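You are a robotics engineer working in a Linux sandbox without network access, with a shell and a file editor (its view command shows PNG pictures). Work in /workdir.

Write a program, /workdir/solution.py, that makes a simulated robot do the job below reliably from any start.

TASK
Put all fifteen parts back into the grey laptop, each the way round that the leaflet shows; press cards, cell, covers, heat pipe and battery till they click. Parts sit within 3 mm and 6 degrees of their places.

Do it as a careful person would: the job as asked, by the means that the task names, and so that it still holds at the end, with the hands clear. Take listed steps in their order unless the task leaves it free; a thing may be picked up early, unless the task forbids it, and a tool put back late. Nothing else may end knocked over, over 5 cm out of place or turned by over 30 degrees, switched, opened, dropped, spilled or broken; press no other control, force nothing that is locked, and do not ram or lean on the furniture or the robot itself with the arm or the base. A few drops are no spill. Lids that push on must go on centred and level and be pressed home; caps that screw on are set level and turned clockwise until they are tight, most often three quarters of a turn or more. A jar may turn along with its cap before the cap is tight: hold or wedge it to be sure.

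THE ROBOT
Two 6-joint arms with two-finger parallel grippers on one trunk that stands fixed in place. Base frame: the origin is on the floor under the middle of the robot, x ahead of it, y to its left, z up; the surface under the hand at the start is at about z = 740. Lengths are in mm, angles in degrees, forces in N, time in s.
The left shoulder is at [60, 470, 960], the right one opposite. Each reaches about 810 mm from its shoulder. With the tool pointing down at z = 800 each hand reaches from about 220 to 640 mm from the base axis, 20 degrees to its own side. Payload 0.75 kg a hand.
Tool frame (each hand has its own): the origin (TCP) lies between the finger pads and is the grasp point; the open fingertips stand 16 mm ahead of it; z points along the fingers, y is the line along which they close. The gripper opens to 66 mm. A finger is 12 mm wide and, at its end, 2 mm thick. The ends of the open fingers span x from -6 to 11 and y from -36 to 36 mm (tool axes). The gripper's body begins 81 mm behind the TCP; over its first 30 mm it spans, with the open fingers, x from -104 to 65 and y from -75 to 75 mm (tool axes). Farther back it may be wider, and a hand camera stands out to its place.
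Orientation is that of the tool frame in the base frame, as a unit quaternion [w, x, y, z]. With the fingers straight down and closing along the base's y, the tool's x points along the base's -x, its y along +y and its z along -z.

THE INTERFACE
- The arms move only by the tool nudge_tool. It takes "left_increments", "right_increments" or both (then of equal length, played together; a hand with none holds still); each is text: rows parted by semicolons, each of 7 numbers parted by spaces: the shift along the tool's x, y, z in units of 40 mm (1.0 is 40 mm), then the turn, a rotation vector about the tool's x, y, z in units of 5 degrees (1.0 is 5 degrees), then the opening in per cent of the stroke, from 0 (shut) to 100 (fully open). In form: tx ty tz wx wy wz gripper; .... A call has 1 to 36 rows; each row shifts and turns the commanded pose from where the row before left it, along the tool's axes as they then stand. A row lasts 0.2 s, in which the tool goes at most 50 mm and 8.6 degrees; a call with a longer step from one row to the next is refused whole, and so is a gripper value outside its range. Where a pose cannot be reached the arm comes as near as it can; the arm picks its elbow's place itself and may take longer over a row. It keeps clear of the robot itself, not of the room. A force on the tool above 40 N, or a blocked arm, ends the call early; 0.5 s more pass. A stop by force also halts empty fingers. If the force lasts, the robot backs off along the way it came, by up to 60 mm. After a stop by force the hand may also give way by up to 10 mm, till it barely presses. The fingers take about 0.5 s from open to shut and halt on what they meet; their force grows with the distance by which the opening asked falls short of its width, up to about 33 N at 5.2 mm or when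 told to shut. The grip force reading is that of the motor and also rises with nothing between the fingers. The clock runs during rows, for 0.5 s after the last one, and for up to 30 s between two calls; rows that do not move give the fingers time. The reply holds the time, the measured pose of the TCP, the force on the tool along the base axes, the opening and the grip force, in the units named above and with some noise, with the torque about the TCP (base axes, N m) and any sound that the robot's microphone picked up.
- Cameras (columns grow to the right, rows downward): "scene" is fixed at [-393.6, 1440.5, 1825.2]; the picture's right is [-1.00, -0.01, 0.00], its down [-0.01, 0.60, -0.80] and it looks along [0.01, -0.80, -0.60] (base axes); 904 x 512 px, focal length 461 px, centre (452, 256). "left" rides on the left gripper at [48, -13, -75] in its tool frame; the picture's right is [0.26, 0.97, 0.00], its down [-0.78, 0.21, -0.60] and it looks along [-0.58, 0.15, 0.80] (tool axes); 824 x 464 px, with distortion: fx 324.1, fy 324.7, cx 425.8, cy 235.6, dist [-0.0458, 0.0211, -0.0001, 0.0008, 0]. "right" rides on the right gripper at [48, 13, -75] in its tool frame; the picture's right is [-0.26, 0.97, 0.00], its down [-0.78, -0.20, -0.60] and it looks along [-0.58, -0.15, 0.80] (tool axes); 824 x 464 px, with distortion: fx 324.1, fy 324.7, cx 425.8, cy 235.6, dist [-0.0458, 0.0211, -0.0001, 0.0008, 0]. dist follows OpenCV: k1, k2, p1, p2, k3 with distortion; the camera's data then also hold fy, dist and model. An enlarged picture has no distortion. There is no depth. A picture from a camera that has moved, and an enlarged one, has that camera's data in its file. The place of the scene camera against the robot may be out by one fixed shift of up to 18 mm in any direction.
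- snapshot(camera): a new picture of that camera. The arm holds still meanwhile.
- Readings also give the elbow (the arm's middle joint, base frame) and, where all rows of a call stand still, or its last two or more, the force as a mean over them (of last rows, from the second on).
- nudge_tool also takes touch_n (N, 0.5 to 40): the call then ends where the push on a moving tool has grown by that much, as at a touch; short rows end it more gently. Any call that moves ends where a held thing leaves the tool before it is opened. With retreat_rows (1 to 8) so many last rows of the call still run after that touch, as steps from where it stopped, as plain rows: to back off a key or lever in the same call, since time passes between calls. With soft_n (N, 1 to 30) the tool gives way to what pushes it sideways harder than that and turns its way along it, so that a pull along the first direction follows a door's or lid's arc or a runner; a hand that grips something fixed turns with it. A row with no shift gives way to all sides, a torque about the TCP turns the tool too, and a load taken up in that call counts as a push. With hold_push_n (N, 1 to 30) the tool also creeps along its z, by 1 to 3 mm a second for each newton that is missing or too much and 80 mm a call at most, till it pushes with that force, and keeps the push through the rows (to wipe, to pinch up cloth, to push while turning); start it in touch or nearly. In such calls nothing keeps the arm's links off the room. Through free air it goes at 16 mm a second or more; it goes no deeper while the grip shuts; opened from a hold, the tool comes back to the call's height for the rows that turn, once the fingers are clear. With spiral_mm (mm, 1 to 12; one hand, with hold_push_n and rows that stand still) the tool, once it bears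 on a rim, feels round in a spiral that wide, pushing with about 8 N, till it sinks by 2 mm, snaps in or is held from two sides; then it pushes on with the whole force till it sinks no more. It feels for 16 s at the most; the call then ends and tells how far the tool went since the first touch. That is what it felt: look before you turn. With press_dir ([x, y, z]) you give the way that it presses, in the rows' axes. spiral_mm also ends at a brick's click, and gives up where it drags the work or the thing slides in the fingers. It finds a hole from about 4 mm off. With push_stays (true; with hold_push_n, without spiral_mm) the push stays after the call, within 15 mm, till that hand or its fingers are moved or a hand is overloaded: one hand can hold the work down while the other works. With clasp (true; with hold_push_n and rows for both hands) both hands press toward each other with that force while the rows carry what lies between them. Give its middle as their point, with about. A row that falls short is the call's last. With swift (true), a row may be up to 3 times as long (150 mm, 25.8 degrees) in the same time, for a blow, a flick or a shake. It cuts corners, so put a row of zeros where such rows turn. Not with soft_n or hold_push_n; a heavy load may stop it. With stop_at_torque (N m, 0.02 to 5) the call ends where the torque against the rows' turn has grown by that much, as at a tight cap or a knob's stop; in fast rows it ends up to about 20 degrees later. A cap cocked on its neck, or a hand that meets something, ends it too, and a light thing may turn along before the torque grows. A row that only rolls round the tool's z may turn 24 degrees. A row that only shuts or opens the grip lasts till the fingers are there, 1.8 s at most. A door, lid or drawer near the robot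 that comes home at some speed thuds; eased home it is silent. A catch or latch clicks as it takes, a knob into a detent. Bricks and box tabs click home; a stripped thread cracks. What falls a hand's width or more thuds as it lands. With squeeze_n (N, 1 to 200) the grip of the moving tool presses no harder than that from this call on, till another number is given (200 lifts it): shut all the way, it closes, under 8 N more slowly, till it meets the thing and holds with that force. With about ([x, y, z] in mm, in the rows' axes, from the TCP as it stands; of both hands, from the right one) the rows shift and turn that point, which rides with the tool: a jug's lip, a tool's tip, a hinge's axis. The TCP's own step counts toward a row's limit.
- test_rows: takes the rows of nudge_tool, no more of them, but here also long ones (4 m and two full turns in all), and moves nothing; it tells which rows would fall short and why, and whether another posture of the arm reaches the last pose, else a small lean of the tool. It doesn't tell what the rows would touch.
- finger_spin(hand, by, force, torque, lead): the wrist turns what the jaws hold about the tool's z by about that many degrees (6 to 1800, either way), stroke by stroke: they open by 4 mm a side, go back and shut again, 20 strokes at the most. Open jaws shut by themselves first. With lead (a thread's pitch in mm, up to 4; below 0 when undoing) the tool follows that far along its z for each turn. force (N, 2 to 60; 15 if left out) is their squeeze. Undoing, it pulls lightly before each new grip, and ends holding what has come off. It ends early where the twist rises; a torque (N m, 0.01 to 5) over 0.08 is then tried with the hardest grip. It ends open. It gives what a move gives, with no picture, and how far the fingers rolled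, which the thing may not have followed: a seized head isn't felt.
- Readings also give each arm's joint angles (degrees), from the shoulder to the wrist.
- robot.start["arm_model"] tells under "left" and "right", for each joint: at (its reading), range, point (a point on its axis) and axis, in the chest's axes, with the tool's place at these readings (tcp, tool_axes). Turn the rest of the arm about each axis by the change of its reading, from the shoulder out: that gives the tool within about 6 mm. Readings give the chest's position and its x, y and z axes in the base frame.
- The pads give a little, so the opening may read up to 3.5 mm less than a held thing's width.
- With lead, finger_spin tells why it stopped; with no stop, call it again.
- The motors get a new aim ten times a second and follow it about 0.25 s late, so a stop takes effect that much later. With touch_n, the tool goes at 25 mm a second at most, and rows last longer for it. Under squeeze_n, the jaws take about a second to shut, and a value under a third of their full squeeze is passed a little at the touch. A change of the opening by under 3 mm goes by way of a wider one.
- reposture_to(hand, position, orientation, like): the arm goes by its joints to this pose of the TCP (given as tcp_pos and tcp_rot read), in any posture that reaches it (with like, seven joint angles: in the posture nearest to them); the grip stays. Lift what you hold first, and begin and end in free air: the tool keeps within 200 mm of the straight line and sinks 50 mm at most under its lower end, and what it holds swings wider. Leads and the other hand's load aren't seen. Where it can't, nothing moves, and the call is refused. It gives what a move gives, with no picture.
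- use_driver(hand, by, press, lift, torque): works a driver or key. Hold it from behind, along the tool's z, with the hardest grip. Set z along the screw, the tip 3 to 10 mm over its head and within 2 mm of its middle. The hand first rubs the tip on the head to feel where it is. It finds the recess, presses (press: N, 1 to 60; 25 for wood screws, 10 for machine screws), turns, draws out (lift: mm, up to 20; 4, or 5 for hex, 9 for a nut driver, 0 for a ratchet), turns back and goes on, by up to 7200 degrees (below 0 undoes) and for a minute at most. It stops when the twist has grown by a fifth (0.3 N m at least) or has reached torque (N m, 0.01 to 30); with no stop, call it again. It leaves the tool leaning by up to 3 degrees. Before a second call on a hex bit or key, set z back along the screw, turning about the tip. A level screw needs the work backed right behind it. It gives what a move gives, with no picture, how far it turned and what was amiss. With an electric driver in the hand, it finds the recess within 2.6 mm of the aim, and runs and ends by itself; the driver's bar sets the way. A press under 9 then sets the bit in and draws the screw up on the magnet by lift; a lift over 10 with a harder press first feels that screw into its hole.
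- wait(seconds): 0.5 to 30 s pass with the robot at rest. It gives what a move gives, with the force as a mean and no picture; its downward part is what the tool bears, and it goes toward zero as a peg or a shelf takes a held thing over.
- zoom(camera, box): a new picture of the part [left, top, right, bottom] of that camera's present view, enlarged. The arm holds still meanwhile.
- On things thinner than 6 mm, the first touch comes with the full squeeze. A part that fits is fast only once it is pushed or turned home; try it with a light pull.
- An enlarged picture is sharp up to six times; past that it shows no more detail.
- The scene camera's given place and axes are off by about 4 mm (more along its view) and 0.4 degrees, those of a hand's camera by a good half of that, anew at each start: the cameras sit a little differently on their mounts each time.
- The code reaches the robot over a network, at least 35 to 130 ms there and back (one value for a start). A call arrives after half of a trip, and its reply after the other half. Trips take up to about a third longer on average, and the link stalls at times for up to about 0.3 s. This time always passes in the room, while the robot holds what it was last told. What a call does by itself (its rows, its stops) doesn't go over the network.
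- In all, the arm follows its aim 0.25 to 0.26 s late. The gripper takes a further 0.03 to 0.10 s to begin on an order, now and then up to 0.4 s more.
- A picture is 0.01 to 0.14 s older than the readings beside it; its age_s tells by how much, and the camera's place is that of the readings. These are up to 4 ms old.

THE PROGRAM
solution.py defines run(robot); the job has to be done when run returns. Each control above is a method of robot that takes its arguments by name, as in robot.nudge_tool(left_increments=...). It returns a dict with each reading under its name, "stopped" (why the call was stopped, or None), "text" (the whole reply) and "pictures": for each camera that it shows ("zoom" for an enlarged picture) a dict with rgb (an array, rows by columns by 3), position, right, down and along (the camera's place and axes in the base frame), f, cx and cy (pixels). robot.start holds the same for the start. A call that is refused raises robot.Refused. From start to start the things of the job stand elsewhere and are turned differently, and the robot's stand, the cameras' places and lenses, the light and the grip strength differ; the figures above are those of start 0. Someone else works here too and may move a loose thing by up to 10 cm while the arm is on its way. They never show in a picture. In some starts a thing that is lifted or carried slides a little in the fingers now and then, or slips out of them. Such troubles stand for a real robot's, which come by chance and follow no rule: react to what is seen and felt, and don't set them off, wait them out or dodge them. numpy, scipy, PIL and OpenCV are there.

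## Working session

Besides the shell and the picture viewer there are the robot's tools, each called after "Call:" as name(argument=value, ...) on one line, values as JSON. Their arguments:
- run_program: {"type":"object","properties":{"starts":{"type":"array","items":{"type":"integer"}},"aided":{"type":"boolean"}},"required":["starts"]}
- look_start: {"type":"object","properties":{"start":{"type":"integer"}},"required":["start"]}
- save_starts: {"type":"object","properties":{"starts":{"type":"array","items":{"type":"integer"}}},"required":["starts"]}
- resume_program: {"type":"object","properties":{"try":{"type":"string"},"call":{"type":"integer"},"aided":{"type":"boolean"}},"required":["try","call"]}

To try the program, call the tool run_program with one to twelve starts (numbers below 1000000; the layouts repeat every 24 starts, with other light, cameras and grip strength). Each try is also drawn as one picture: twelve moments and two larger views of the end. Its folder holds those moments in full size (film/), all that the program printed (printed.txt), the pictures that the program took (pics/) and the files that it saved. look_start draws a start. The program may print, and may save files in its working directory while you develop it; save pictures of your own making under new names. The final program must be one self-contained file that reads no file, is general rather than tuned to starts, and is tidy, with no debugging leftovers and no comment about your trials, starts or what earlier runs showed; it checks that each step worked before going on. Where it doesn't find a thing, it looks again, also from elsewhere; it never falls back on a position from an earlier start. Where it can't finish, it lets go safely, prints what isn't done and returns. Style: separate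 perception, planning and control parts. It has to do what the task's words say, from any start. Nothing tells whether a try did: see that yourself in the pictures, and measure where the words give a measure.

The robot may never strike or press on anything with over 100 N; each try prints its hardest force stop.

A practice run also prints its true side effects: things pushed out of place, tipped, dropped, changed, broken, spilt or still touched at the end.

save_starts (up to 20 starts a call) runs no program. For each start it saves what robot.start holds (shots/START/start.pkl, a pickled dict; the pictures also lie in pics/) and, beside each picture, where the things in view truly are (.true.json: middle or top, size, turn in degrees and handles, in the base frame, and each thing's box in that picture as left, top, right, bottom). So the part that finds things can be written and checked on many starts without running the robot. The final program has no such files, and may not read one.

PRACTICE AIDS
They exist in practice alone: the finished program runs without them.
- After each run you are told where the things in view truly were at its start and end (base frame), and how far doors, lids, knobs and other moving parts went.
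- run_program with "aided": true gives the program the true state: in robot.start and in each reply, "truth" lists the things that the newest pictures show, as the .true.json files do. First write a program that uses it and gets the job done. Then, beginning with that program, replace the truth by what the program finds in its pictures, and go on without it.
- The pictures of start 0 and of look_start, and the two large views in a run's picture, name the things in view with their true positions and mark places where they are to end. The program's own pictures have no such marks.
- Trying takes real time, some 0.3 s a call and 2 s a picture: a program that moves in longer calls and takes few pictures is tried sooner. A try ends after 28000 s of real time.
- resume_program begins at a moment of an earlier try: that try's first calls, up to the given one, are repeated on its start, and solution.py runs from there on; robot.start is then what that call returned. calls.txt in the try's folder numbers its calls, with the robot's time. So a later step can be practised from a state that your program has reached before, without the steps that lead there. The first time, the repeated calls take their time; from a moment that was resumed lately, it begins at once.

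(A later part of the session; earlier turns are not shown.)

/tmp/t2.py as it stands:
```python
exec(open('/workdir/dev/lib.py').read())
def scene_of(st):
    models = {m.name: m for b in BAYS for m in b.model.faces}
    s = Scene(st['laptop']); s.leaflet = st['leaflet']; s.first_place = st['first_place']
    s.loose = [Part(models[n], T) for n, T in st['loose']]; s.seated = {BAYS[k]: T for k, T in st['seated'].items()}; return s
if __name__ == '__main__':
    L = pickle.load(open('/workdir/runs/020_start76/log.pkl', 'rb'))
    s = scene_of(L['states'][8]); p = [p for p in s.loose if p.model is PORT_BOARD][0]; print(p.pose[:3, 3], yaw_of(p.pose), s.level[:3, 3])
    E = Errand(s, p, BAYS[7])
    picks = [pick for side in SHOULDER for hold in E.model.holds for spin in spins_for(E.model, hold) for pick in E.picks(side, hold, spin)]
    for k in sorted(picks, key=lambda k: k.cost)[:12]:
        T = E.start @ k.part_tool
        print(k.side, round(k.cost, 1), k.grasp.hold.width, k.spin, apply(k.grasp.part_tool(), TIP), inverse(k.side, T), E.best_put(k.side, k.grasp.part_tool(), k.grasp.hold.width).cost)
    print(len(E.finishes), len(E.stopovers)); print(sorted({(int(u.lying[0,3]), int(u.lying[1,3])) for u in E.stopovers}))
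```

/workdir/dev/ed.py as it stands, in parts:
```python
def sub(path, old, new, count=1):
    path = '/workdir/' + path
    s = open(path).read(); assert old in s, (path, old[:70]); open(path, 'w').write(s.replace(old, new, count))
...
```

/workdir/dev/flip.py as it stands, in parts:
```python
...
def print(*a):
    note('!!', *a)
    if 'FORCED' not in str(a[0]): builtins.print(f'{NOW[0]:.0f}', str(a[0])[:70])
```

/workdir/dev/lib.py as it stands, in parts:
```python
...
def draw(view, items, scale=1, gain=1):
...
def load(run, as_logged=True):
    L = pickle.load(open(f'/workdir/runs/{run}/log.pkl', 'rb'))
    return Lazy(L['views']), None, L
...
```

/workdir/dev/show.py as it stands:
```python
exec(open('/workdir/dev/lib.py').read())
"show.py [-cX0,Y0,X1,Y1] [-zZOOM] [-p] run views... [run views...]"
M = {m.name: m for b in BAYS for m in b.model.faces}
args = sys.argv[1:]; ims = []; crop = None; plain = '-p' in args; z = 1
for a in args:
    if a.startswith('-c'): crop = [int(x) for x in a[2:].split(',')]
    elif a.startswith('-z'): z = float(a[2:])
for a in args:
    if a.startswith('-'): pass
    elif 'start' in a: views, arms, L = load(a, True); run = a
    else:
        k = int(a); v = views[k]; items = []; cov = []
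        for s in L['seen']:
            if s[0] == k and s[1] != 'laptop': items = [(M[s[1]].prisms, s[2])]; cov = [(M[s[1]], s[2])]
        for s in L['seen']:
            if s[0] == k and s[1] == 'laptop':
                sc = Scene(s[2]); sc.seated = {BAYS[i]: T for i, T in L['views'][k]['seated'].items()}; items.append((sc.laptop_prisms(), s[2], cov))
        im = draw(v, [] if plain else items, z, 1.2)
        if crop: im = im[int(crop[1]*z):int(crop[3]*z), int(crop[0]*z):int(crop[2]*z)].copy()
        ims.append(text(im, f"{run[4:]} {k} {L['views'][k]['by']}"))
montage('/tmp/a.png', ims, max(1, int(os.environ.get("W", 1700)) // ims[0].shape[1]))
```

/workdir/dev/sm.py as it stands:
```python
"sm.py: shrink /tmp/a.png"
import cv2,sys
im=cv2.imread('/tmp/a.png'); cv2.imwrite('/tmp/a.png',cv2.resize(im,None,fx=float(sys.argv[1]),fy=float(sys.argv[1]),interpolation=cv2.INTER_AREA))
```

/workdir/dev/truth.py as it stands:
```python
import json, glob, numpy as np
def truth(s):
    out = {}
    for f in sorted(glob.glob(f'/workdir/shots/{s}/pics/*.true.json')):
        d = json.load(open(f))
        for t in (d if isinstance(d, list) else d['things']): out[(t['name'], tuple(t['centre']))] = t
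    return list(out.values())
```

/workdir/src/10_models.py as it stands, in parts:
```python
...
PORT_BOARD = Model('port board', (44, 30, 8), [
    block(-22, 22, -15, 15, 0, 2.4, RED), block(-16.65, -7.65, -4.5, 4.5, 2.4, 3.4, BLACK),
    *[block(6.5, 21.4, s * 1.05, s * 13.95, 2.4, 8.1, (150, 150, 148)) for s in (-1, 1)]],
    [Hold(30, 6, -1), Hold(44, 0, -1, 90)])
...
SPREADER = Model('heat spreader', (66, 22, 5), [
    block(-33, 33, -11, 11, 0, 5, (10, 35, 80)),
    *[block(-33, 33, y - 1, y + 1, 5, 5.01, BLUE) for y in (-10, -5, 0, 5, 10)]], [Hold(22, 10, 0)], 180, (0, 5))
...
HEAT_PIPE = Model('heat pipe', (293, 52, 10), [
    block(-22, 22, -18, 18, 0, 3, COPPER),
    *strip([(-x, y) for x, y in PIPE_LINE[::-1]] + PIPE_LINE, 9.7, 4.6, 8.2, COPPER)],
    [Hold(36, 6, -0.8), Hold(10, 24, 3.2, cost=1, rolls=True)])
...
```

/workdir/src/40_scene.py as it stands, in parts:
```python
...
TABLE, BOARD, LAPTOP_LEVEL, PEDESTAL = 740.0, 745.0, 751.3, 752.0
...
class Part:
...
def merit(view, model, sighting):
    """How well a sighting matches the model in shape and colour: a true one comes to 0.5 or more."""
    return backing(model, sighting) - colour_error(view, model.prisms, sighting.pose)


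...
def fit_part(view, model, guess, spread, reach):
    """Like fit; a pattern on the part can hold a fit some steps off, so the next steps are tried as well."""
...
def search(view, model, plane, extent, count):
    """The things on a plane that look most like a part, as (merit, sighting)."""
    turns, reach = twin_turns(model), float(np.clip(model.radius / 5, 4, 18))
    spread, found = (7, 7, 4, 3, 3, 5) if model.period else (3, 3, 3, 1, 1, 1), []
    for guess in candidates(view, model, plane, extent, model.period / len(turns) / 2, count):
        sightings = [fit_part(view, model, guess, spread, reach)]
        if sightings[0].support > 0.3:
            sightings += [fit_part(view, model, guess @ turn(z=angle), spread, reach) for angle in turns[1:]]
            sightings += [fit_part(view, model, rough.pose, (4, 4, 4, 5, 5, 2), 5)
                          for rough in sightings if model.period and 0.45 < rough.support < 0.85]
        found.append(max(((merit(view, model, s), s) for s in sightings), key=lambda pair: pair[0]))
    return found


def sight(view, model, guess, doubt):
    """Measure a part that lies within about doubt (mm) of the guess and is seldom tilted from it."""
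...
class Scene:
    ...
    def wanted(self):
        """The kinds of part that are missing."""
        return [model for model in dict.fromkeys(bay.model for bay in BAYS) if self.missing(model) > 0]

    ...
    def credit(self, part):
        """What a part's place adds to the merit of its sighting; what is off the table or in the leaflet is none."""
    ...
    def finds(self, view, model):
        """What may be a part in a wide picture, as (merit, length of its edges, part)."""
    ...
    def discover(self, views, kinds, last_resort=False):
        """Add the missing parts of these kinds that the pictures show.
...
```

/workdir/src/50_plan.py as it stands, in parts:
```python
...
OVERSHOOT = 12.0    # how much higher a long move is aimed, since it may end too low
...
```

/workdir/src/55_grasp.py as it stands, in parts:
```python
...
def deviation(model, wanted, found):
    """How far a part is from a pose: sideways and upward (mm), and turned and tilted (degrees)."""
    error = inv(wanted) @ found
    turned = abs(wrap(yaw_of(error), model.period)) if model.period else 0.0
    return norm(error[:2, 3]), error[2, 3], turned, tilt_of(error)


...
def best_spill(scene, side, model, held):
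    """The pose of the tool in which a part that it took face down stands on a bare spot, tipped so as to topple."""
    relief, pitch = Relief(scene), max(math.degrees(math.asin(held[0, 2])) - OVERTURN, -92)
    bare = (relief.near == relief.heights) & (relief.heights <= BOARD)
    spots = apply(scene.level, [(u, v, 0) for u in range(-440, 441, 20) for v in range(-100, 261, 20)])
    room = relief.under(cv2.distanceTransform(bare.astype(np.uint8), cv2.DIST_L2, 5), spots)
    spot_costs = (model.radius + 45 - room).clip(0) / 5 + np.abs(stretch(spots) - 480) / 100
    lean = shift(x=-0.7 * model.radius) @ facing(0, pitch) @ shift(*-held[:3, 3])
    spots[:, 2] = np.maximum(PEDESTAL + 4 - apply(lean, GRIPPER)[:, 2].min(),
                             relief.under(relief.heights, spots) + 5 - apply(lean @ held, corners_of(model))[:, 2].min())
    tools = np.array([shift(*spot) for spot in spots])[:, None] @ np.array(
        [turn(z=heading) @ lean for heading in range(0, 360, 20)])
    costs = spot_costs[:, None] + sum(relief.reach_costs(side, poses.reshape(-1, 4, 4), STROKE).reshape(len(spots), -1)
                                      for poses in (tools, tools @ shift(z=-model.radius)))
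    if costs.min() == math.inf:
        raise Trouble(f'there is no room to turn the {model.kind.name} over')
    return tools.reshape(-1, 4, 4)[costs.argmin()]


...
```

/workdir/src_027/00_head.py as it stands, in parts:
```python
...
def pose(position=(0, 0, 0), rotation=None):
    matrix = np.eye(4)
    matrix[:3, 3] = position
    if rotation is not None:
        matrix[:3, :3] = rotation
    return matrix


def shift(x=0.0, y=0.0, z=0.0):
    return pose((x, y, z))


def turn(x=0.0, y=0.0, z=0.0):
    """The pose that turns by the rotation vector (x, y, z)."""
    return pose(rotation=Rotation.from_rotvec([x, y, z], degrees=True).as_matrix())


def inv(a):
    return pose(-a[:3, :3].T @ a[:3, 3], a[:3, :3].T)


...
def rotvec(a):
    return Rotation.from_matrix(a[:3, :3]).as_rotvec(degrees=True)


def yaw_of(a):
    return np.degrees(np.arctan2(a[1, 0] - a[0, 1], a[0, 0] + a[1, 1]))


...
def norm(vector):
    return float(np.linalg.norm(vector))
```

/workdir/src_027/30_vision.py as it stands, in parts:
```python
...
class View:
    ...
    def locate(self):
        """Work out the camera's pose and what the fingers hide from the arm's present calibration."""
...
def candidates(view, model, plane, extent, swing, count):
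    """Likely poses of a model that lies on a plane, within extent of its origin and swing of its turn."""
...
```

View /tmp/a.png

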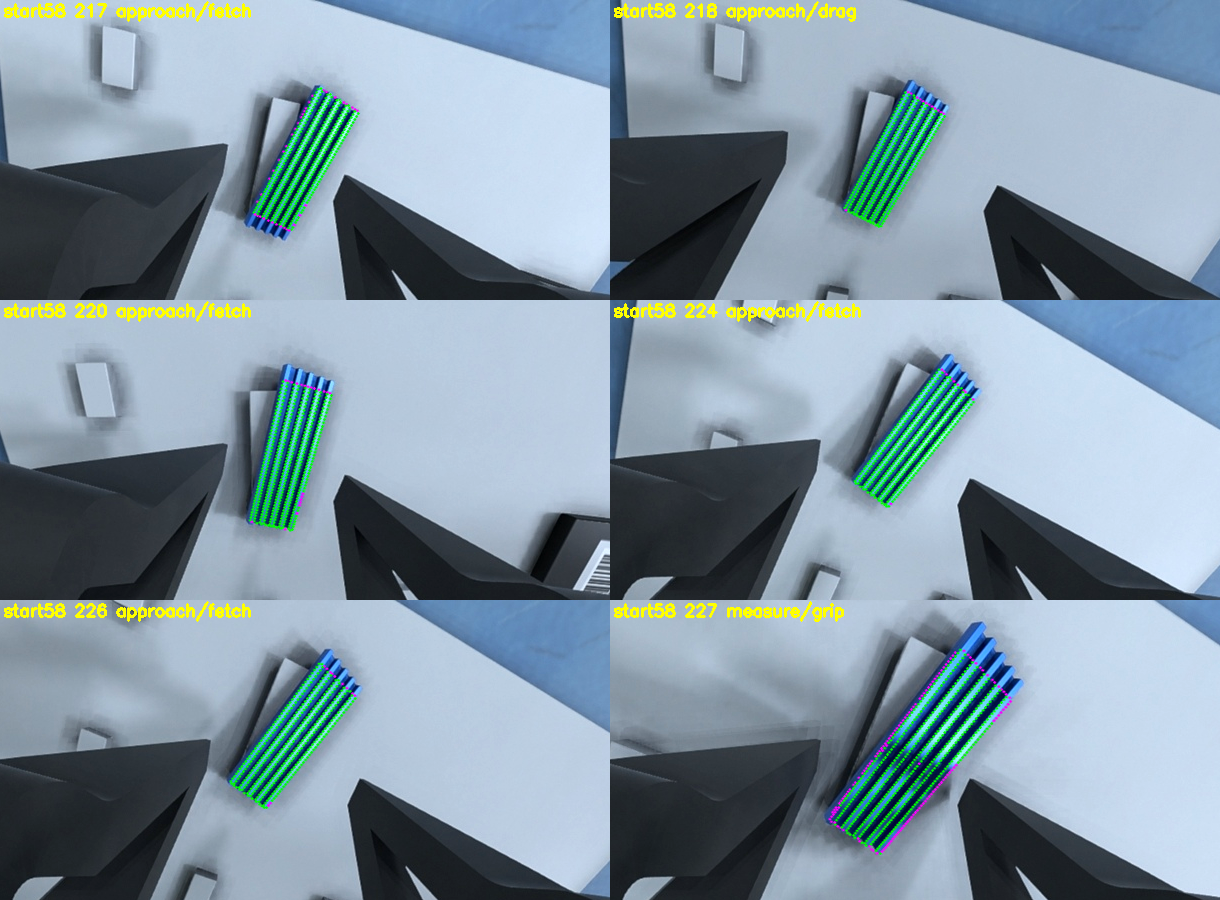

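```bash
cd /workdir && export OMP_NUM_THREADS=1 && cat > /tmp/t49.py <<'E'
exec(open('/workdir/dev/lib.py').read())
views,_,L=load('028_start58'); ims=[]
for k in (217,218,220,224,226,227):
    v=views[k]; s=[s for s in L['seen'] if s[0]==k][0]; out=[]
    g=shift(494,352,748)@turn(z=-104); best=None
    for roll in (-18,0,18):
        r=sight(v,SPREADER,g@turn(x=roll),5); out.append(f'{roll}: {r.support:.2f} m{merit(v,SPREADER,r):.2f} {r.pose[:3,3].round()} {rotvec(inv(g)@r.pose).round()}')
        if best is None or r.support>best.support: best=r
    print(k,f'{s[4]:.2f}',' | '.join(out)); ims.append(draw(v,[(SPREADER.prisms,best.pose)],1,1.2)[:300,250:650])
v=views[139]
E
python /tmp/t49.py | sed 's/  */ /g'; python dev/show.py -p 028_start54 139 140 141 028_start69 169 170 && python dev/sm.py 0.66
```

```text
217 0.89 -18: 0.87 m0.50 [488. 354. 733.] [-18. 1. -0.] | 0: 0.89 m0.55 [492. 359. 736.] [ 1. 1. -0.] | 18: 0.87 m0.56 [496. 353. 751.] [16. 1. -1.]
218 0.92 -18: 0.88 m0.74 [492. 353. 741.] [-17. 0. -1.] | 0: 0.94 m0.80 [494. 357. 739.] [ 0. 1. -1.] | 18: 0.95 m0.82 [495. 353. 750.] [16. 1. -1.]
220 0.91 -18: 0.95 m0.78 [495. 352. 739.] [ 5. 5. -0.] | 0: 0.92 m0.74 [496. 357. 739.] [1. 1. 0.] | 18: 0.93 m0.78 [497. 352. 750.] [17. 2. 0.]
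224 0.96 -18: 0.92 m0.67 [493. 355. 737.] [-18. 1. 1.] | 0: 0.96 m0.71 [495. 355. 737.] [1. 1. 1.] | 18: 0.96 m0.73 [497. 352. 749.] [17. 1. 0.]
226 0.94 -18: 0.97 m0.75 [495. 356. 736.] [-1. 4. 0.] | 0: 0.95 m0.74 [495. 356. 738.] [1. 1. 0.] | 18: 0.94 m0.74 [497. 352. 750.] [17. 1. 0.]
227 0.79 -18: 0.85 m0.60 [496. 355. 743.] [ 8. 5. -0.] | 0: 0.81 m0.53 [495. 356. 741.] [1. 1. 1.] | 18: 0.81 m0.57 [497. 352. 751.] [17. 2. 0.]
```

View /tmp/a.png

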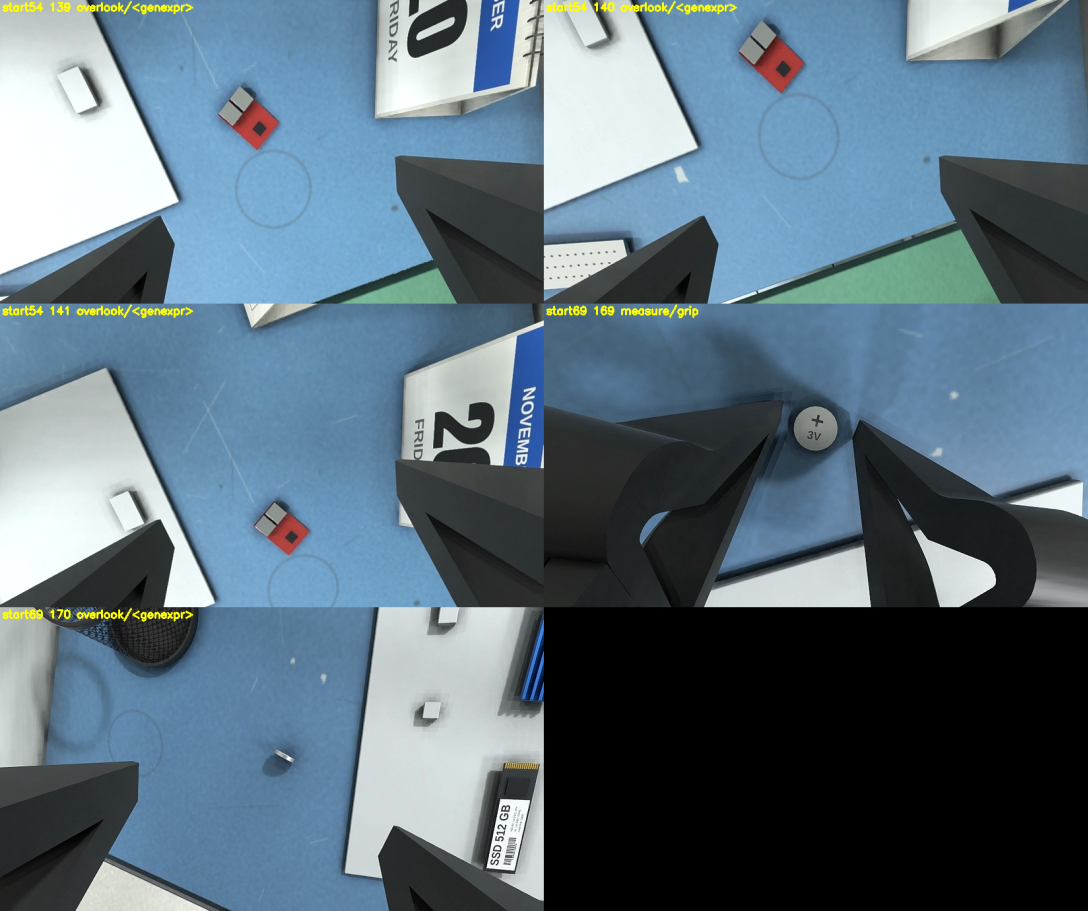

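```bash
cd /workdir && export OMP_NUM_THREADS=1 && cat > /tmp/t50.py <<'E'
__name__='x'; exec(open('/tmp/t2.py').read())
views,_,L=load('028_start54'); sc=scene_of(L['states'][8]); sc.loose=[p for p in sc.loose if p.model is not PORT_BOARD]; ims=[]
true=shift(624,-336,740)@turn(z=121)
for k in (139,140,141):
    v=views[k]
    print(k,[(round(a,2),round(b),p.pose[:3,3].round(),round(yaw_of(p.pose))) for a,b,p in sc.finds(v,PORT_BOARD)])
    eye, ahead = v.camera[:3, 3], v.camera[:3, :3] @ np.linalg.inv(v.lens) @ [412, 230, 1]
    middle = eye + ahead * (BOARD - eye[2]) / ahead[2]
    plane = shift(*middle[:2], BOARD + 2) @ turn(z=np.degrees(np.arctan2(v.camera[1, 0], v.camera[0, 0])))
    reach = np.minimum(norm(middle - eye) / v.lens[0, 0] * np.array([412, 260]), 450)
    print('   cands',[(c[:2,3].round(),round(yaw_of(c))) for c in candidates(v,PORT_BOARD,plane,reach,90,4)])
    print('   search',[(round(m,2),round(s.support,2),round(s.length),s.pose[:3,3].round(),round(yaw_of(s.pose))) for m,s in search(v,PORT_BOARD,plane,reach,4)])
    s=sight(v,PORT_BOARD,true,5); print('   true',s.support,merit(v,PORT_BOARD,s),s.pose[:3,3],yaw_of(s.pose), sc.credit(Part(PORT_BOARD,s.pose)))
print(sc.leaflet[:3,3],sc.first_place[:3,3])
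E
python /tmp/t50.py | sed 's/  */ /g; s/np.float64//g; s/array//g'; grep "discover \[139\|discover \[14" runs/028_start54/notes.txt | cut -c1-150
```

```text
139 [((-0.23), 238, ([ 624., -347., 740.]), -60), ((-1.58), 233, ([ 827., -374., 749.]), 76), ((-1.56), 241, ([ 827., -372., 749.]), -107), ((-1.46), 238, ([ 779., -332., 752.]), 5)]
 cands [(([ 620., -347.]), -60), (([ 831., -371.]), 70), (([ 832., -369.]), -105), (([ 784., -333.]), 3)]
 search [((-0.23), (0.26), 238, ([ 624., -347., 737.]), -60), ((-0.58), (0.11), 233, ([ 827., -374., 747.]), 76), ((-0.56), (0.12), 241, ([ 827., -372., 747.]), -107), ((-0.46), (0.15), 238, ([ 779., -332., 750.]), 5)]
 true 0.9384594654539328 0.8786203356699095 [ 623.03 -344.72 733.67] 120.10977485970065 -0.0
140 [((-0.26), 241, ([ 623., -349., 746.]), -59), ((-0.1), 245, ([ 608., -322., 740.]), -60), ((0.2), 236, ([ 629., -360., 744.]), -59), ((-1.25), 248, ([ 811., -396., 747.]), 12)]
 cands [(([ 621., -349.]), -60), (([ 607., -324.]), -60), (([ 629., -363.]), -60), (([ 815., -395.]), 8)]
 search [((-0.26), (0.24), 241, ([ 623., -349., 744.]), -59), ((-0.1), (0.43), 245, ([ 608., -322., 738.]), -60), ((0.2), (0.46), 236, ([ 629., -360., 742.]), -59), ((-0.25), (0.13), 248, ([ 811., -396., 745.]), 12)]
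 true 0.9035473468143806 0.8478597229523752 [ 622.41 -344.96 733.72] 120.00275152652834 -0.0
141 [((-0.32), 234, ([ 626., -341., 747.]), -60), ((-1.69), 245, ([ 791., -308., 751.]), -12), ((-0.06), 234, ([ 609., -319., 741.]), -60), ((-0.25), 205, ([ 520., -287., 752.]), 2)]
 cands [(([ 624., -340.]), -65), (([ 795., -312.]), -11), (([ 609., -318.]), -60), (([ 518., -280.]), 3)]
 search [((-0.32), (0.16), 234, ([ 626., -341., 745.]), -60), ((-0.69), (0.12), 245, ([ 791., -308., 749.]), -12), ((-0.06), (0.48), 234, ([ 609., -319., 739.]), -60), ((-0.25), (0.21), 205, ([ 520., -287., 752.]), 2)]
 true 0.9372283928312763 0.8508725735299946 [ 623.55 -343.65 734.34] 120.15390228014299 -0.0
[652.45 30.15 737.33] [447.9 77.16 751.3 ]
 794.3 #448    discover [139] 1 [] missing ['port board']
 797.0 #450    discover [140] 1 [] missing ['port board']
 800.9 #452    discover [141] 1 [] missing ['port board']
 804.7 #454    discover [142] 1 [] missing ['port board']
 804.7 #454 {'last_resort': True}   discover [139, 140, 141, 142] 1 [] missing ['port board']
 815.7 #456    discover [143] 1 [] missing ['port board']
 818.5 #458    discover [144] 1 [] missing ['port board']
 821.4 #460    discover [145] 1 [] missing ['port board']
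 825.0 #462    discover [146] 1 [] missing ['port board']
 825.0 #462 {'last_resort': True}   discover [143, 144, 145, 146] 1 [] missing ['port board']
```

```bash
cd /workdir && export OMP_NUM_THREADS=1 && cat > /tmp/t51.py <<'E'
__name__='x'; exec(open('/tmp/t2.py').read())
cv2.setNumThreads(1)
for d in sorted(glob.glob('/workdir/runs/028_start*'))[:6]:
    run=os.path.basename(d); views,_,L=load(run); st=L['states'][0]
    ks=[k for k,l in enumerate(L['views']) if l['by'].startswith('overlook')][:15]; V=[]
    for k in ks[5:8]+ks[12:15]:
        v=views[k]; a=st['arms'][v.arm.side]; v.arm.offsets=a['offsets']; v.arm.mount=a['mount']; v.locate(); V.append(v)
    sc=scene_of(st); old=sc.loose; sc.loose=[p for p in old if p.model is HEAT_PIPE]; t=time.process_time(); sc.discover(V,sc.wanted())
    print(run,f'{time.process_time()-t:.1f}s',len(sc.loose),[m.name for m in sc.wanted()],[p.model.name for p in sc.loose if not any(q.model is p.model and deviation(p.model,q.pose,p.pose)[0]<6 and deviation(p.model,q.pose,p.pose)[2]<6 for q in old)],flush=True)
E
cp -r src src_028; python - <<'E'
exec(open('/workdir/dev/ed.py').read())
sub('src/40_scene.py',"""        sightings = [fit_part(view, model, guess, spread, reach)]
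        if sightings[0].support > 0.3:
            sightings += [fit_part(view, model, guess @ turn(z=angle), spread, reach) for angle in turns[1:]]
            sightings += [fit_part(view, model, rough.pose, (4, 4, 4, 5, 5, 2), 5)
                          for rough in sightings if model.period and 0.45 < rough.support < 0.85]
""","""        sightings = [fit_part(view, model, guess @ turn(z=angle), spread, reach) for angle in turns]
        sightings += [fit_part(view, model, rough.pose, (4, 4, 4, 5, 5, 2), 5)
                      for rough in sightings if model.period and 0.45 < rough.support < 0.85]
""")
sub('src/55_grasp.py',"""    bare = (relief.near == relief.heights) & (relief.heights <= BOARD)
""","""    relief.around[relief.around > PEDESTAL] += OVERSHOOT
    bare = (relief.near == relief.heights) & (relief.heights <= BOARD)
""")
E
SRC=/workdir/src_028 python /tmp/t51.py > /tmp/o0 & python /tmp/t51.py > /tmp/o1; wait; cat /tmp/o0 /tmp/o1; python /tmp/t50.py | grep "^1" | sed 's/  */ /g; s/np.float64//g; s/array//g' | cut -c1-100; grep -h " cpu " runs/025_start*/notes.txt | awk '{printf "%s ", $4}'
```

```text
Still running in the background as job /tmp/bash_jobs.1000/6621c62e3c84 (pid 15040).
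```

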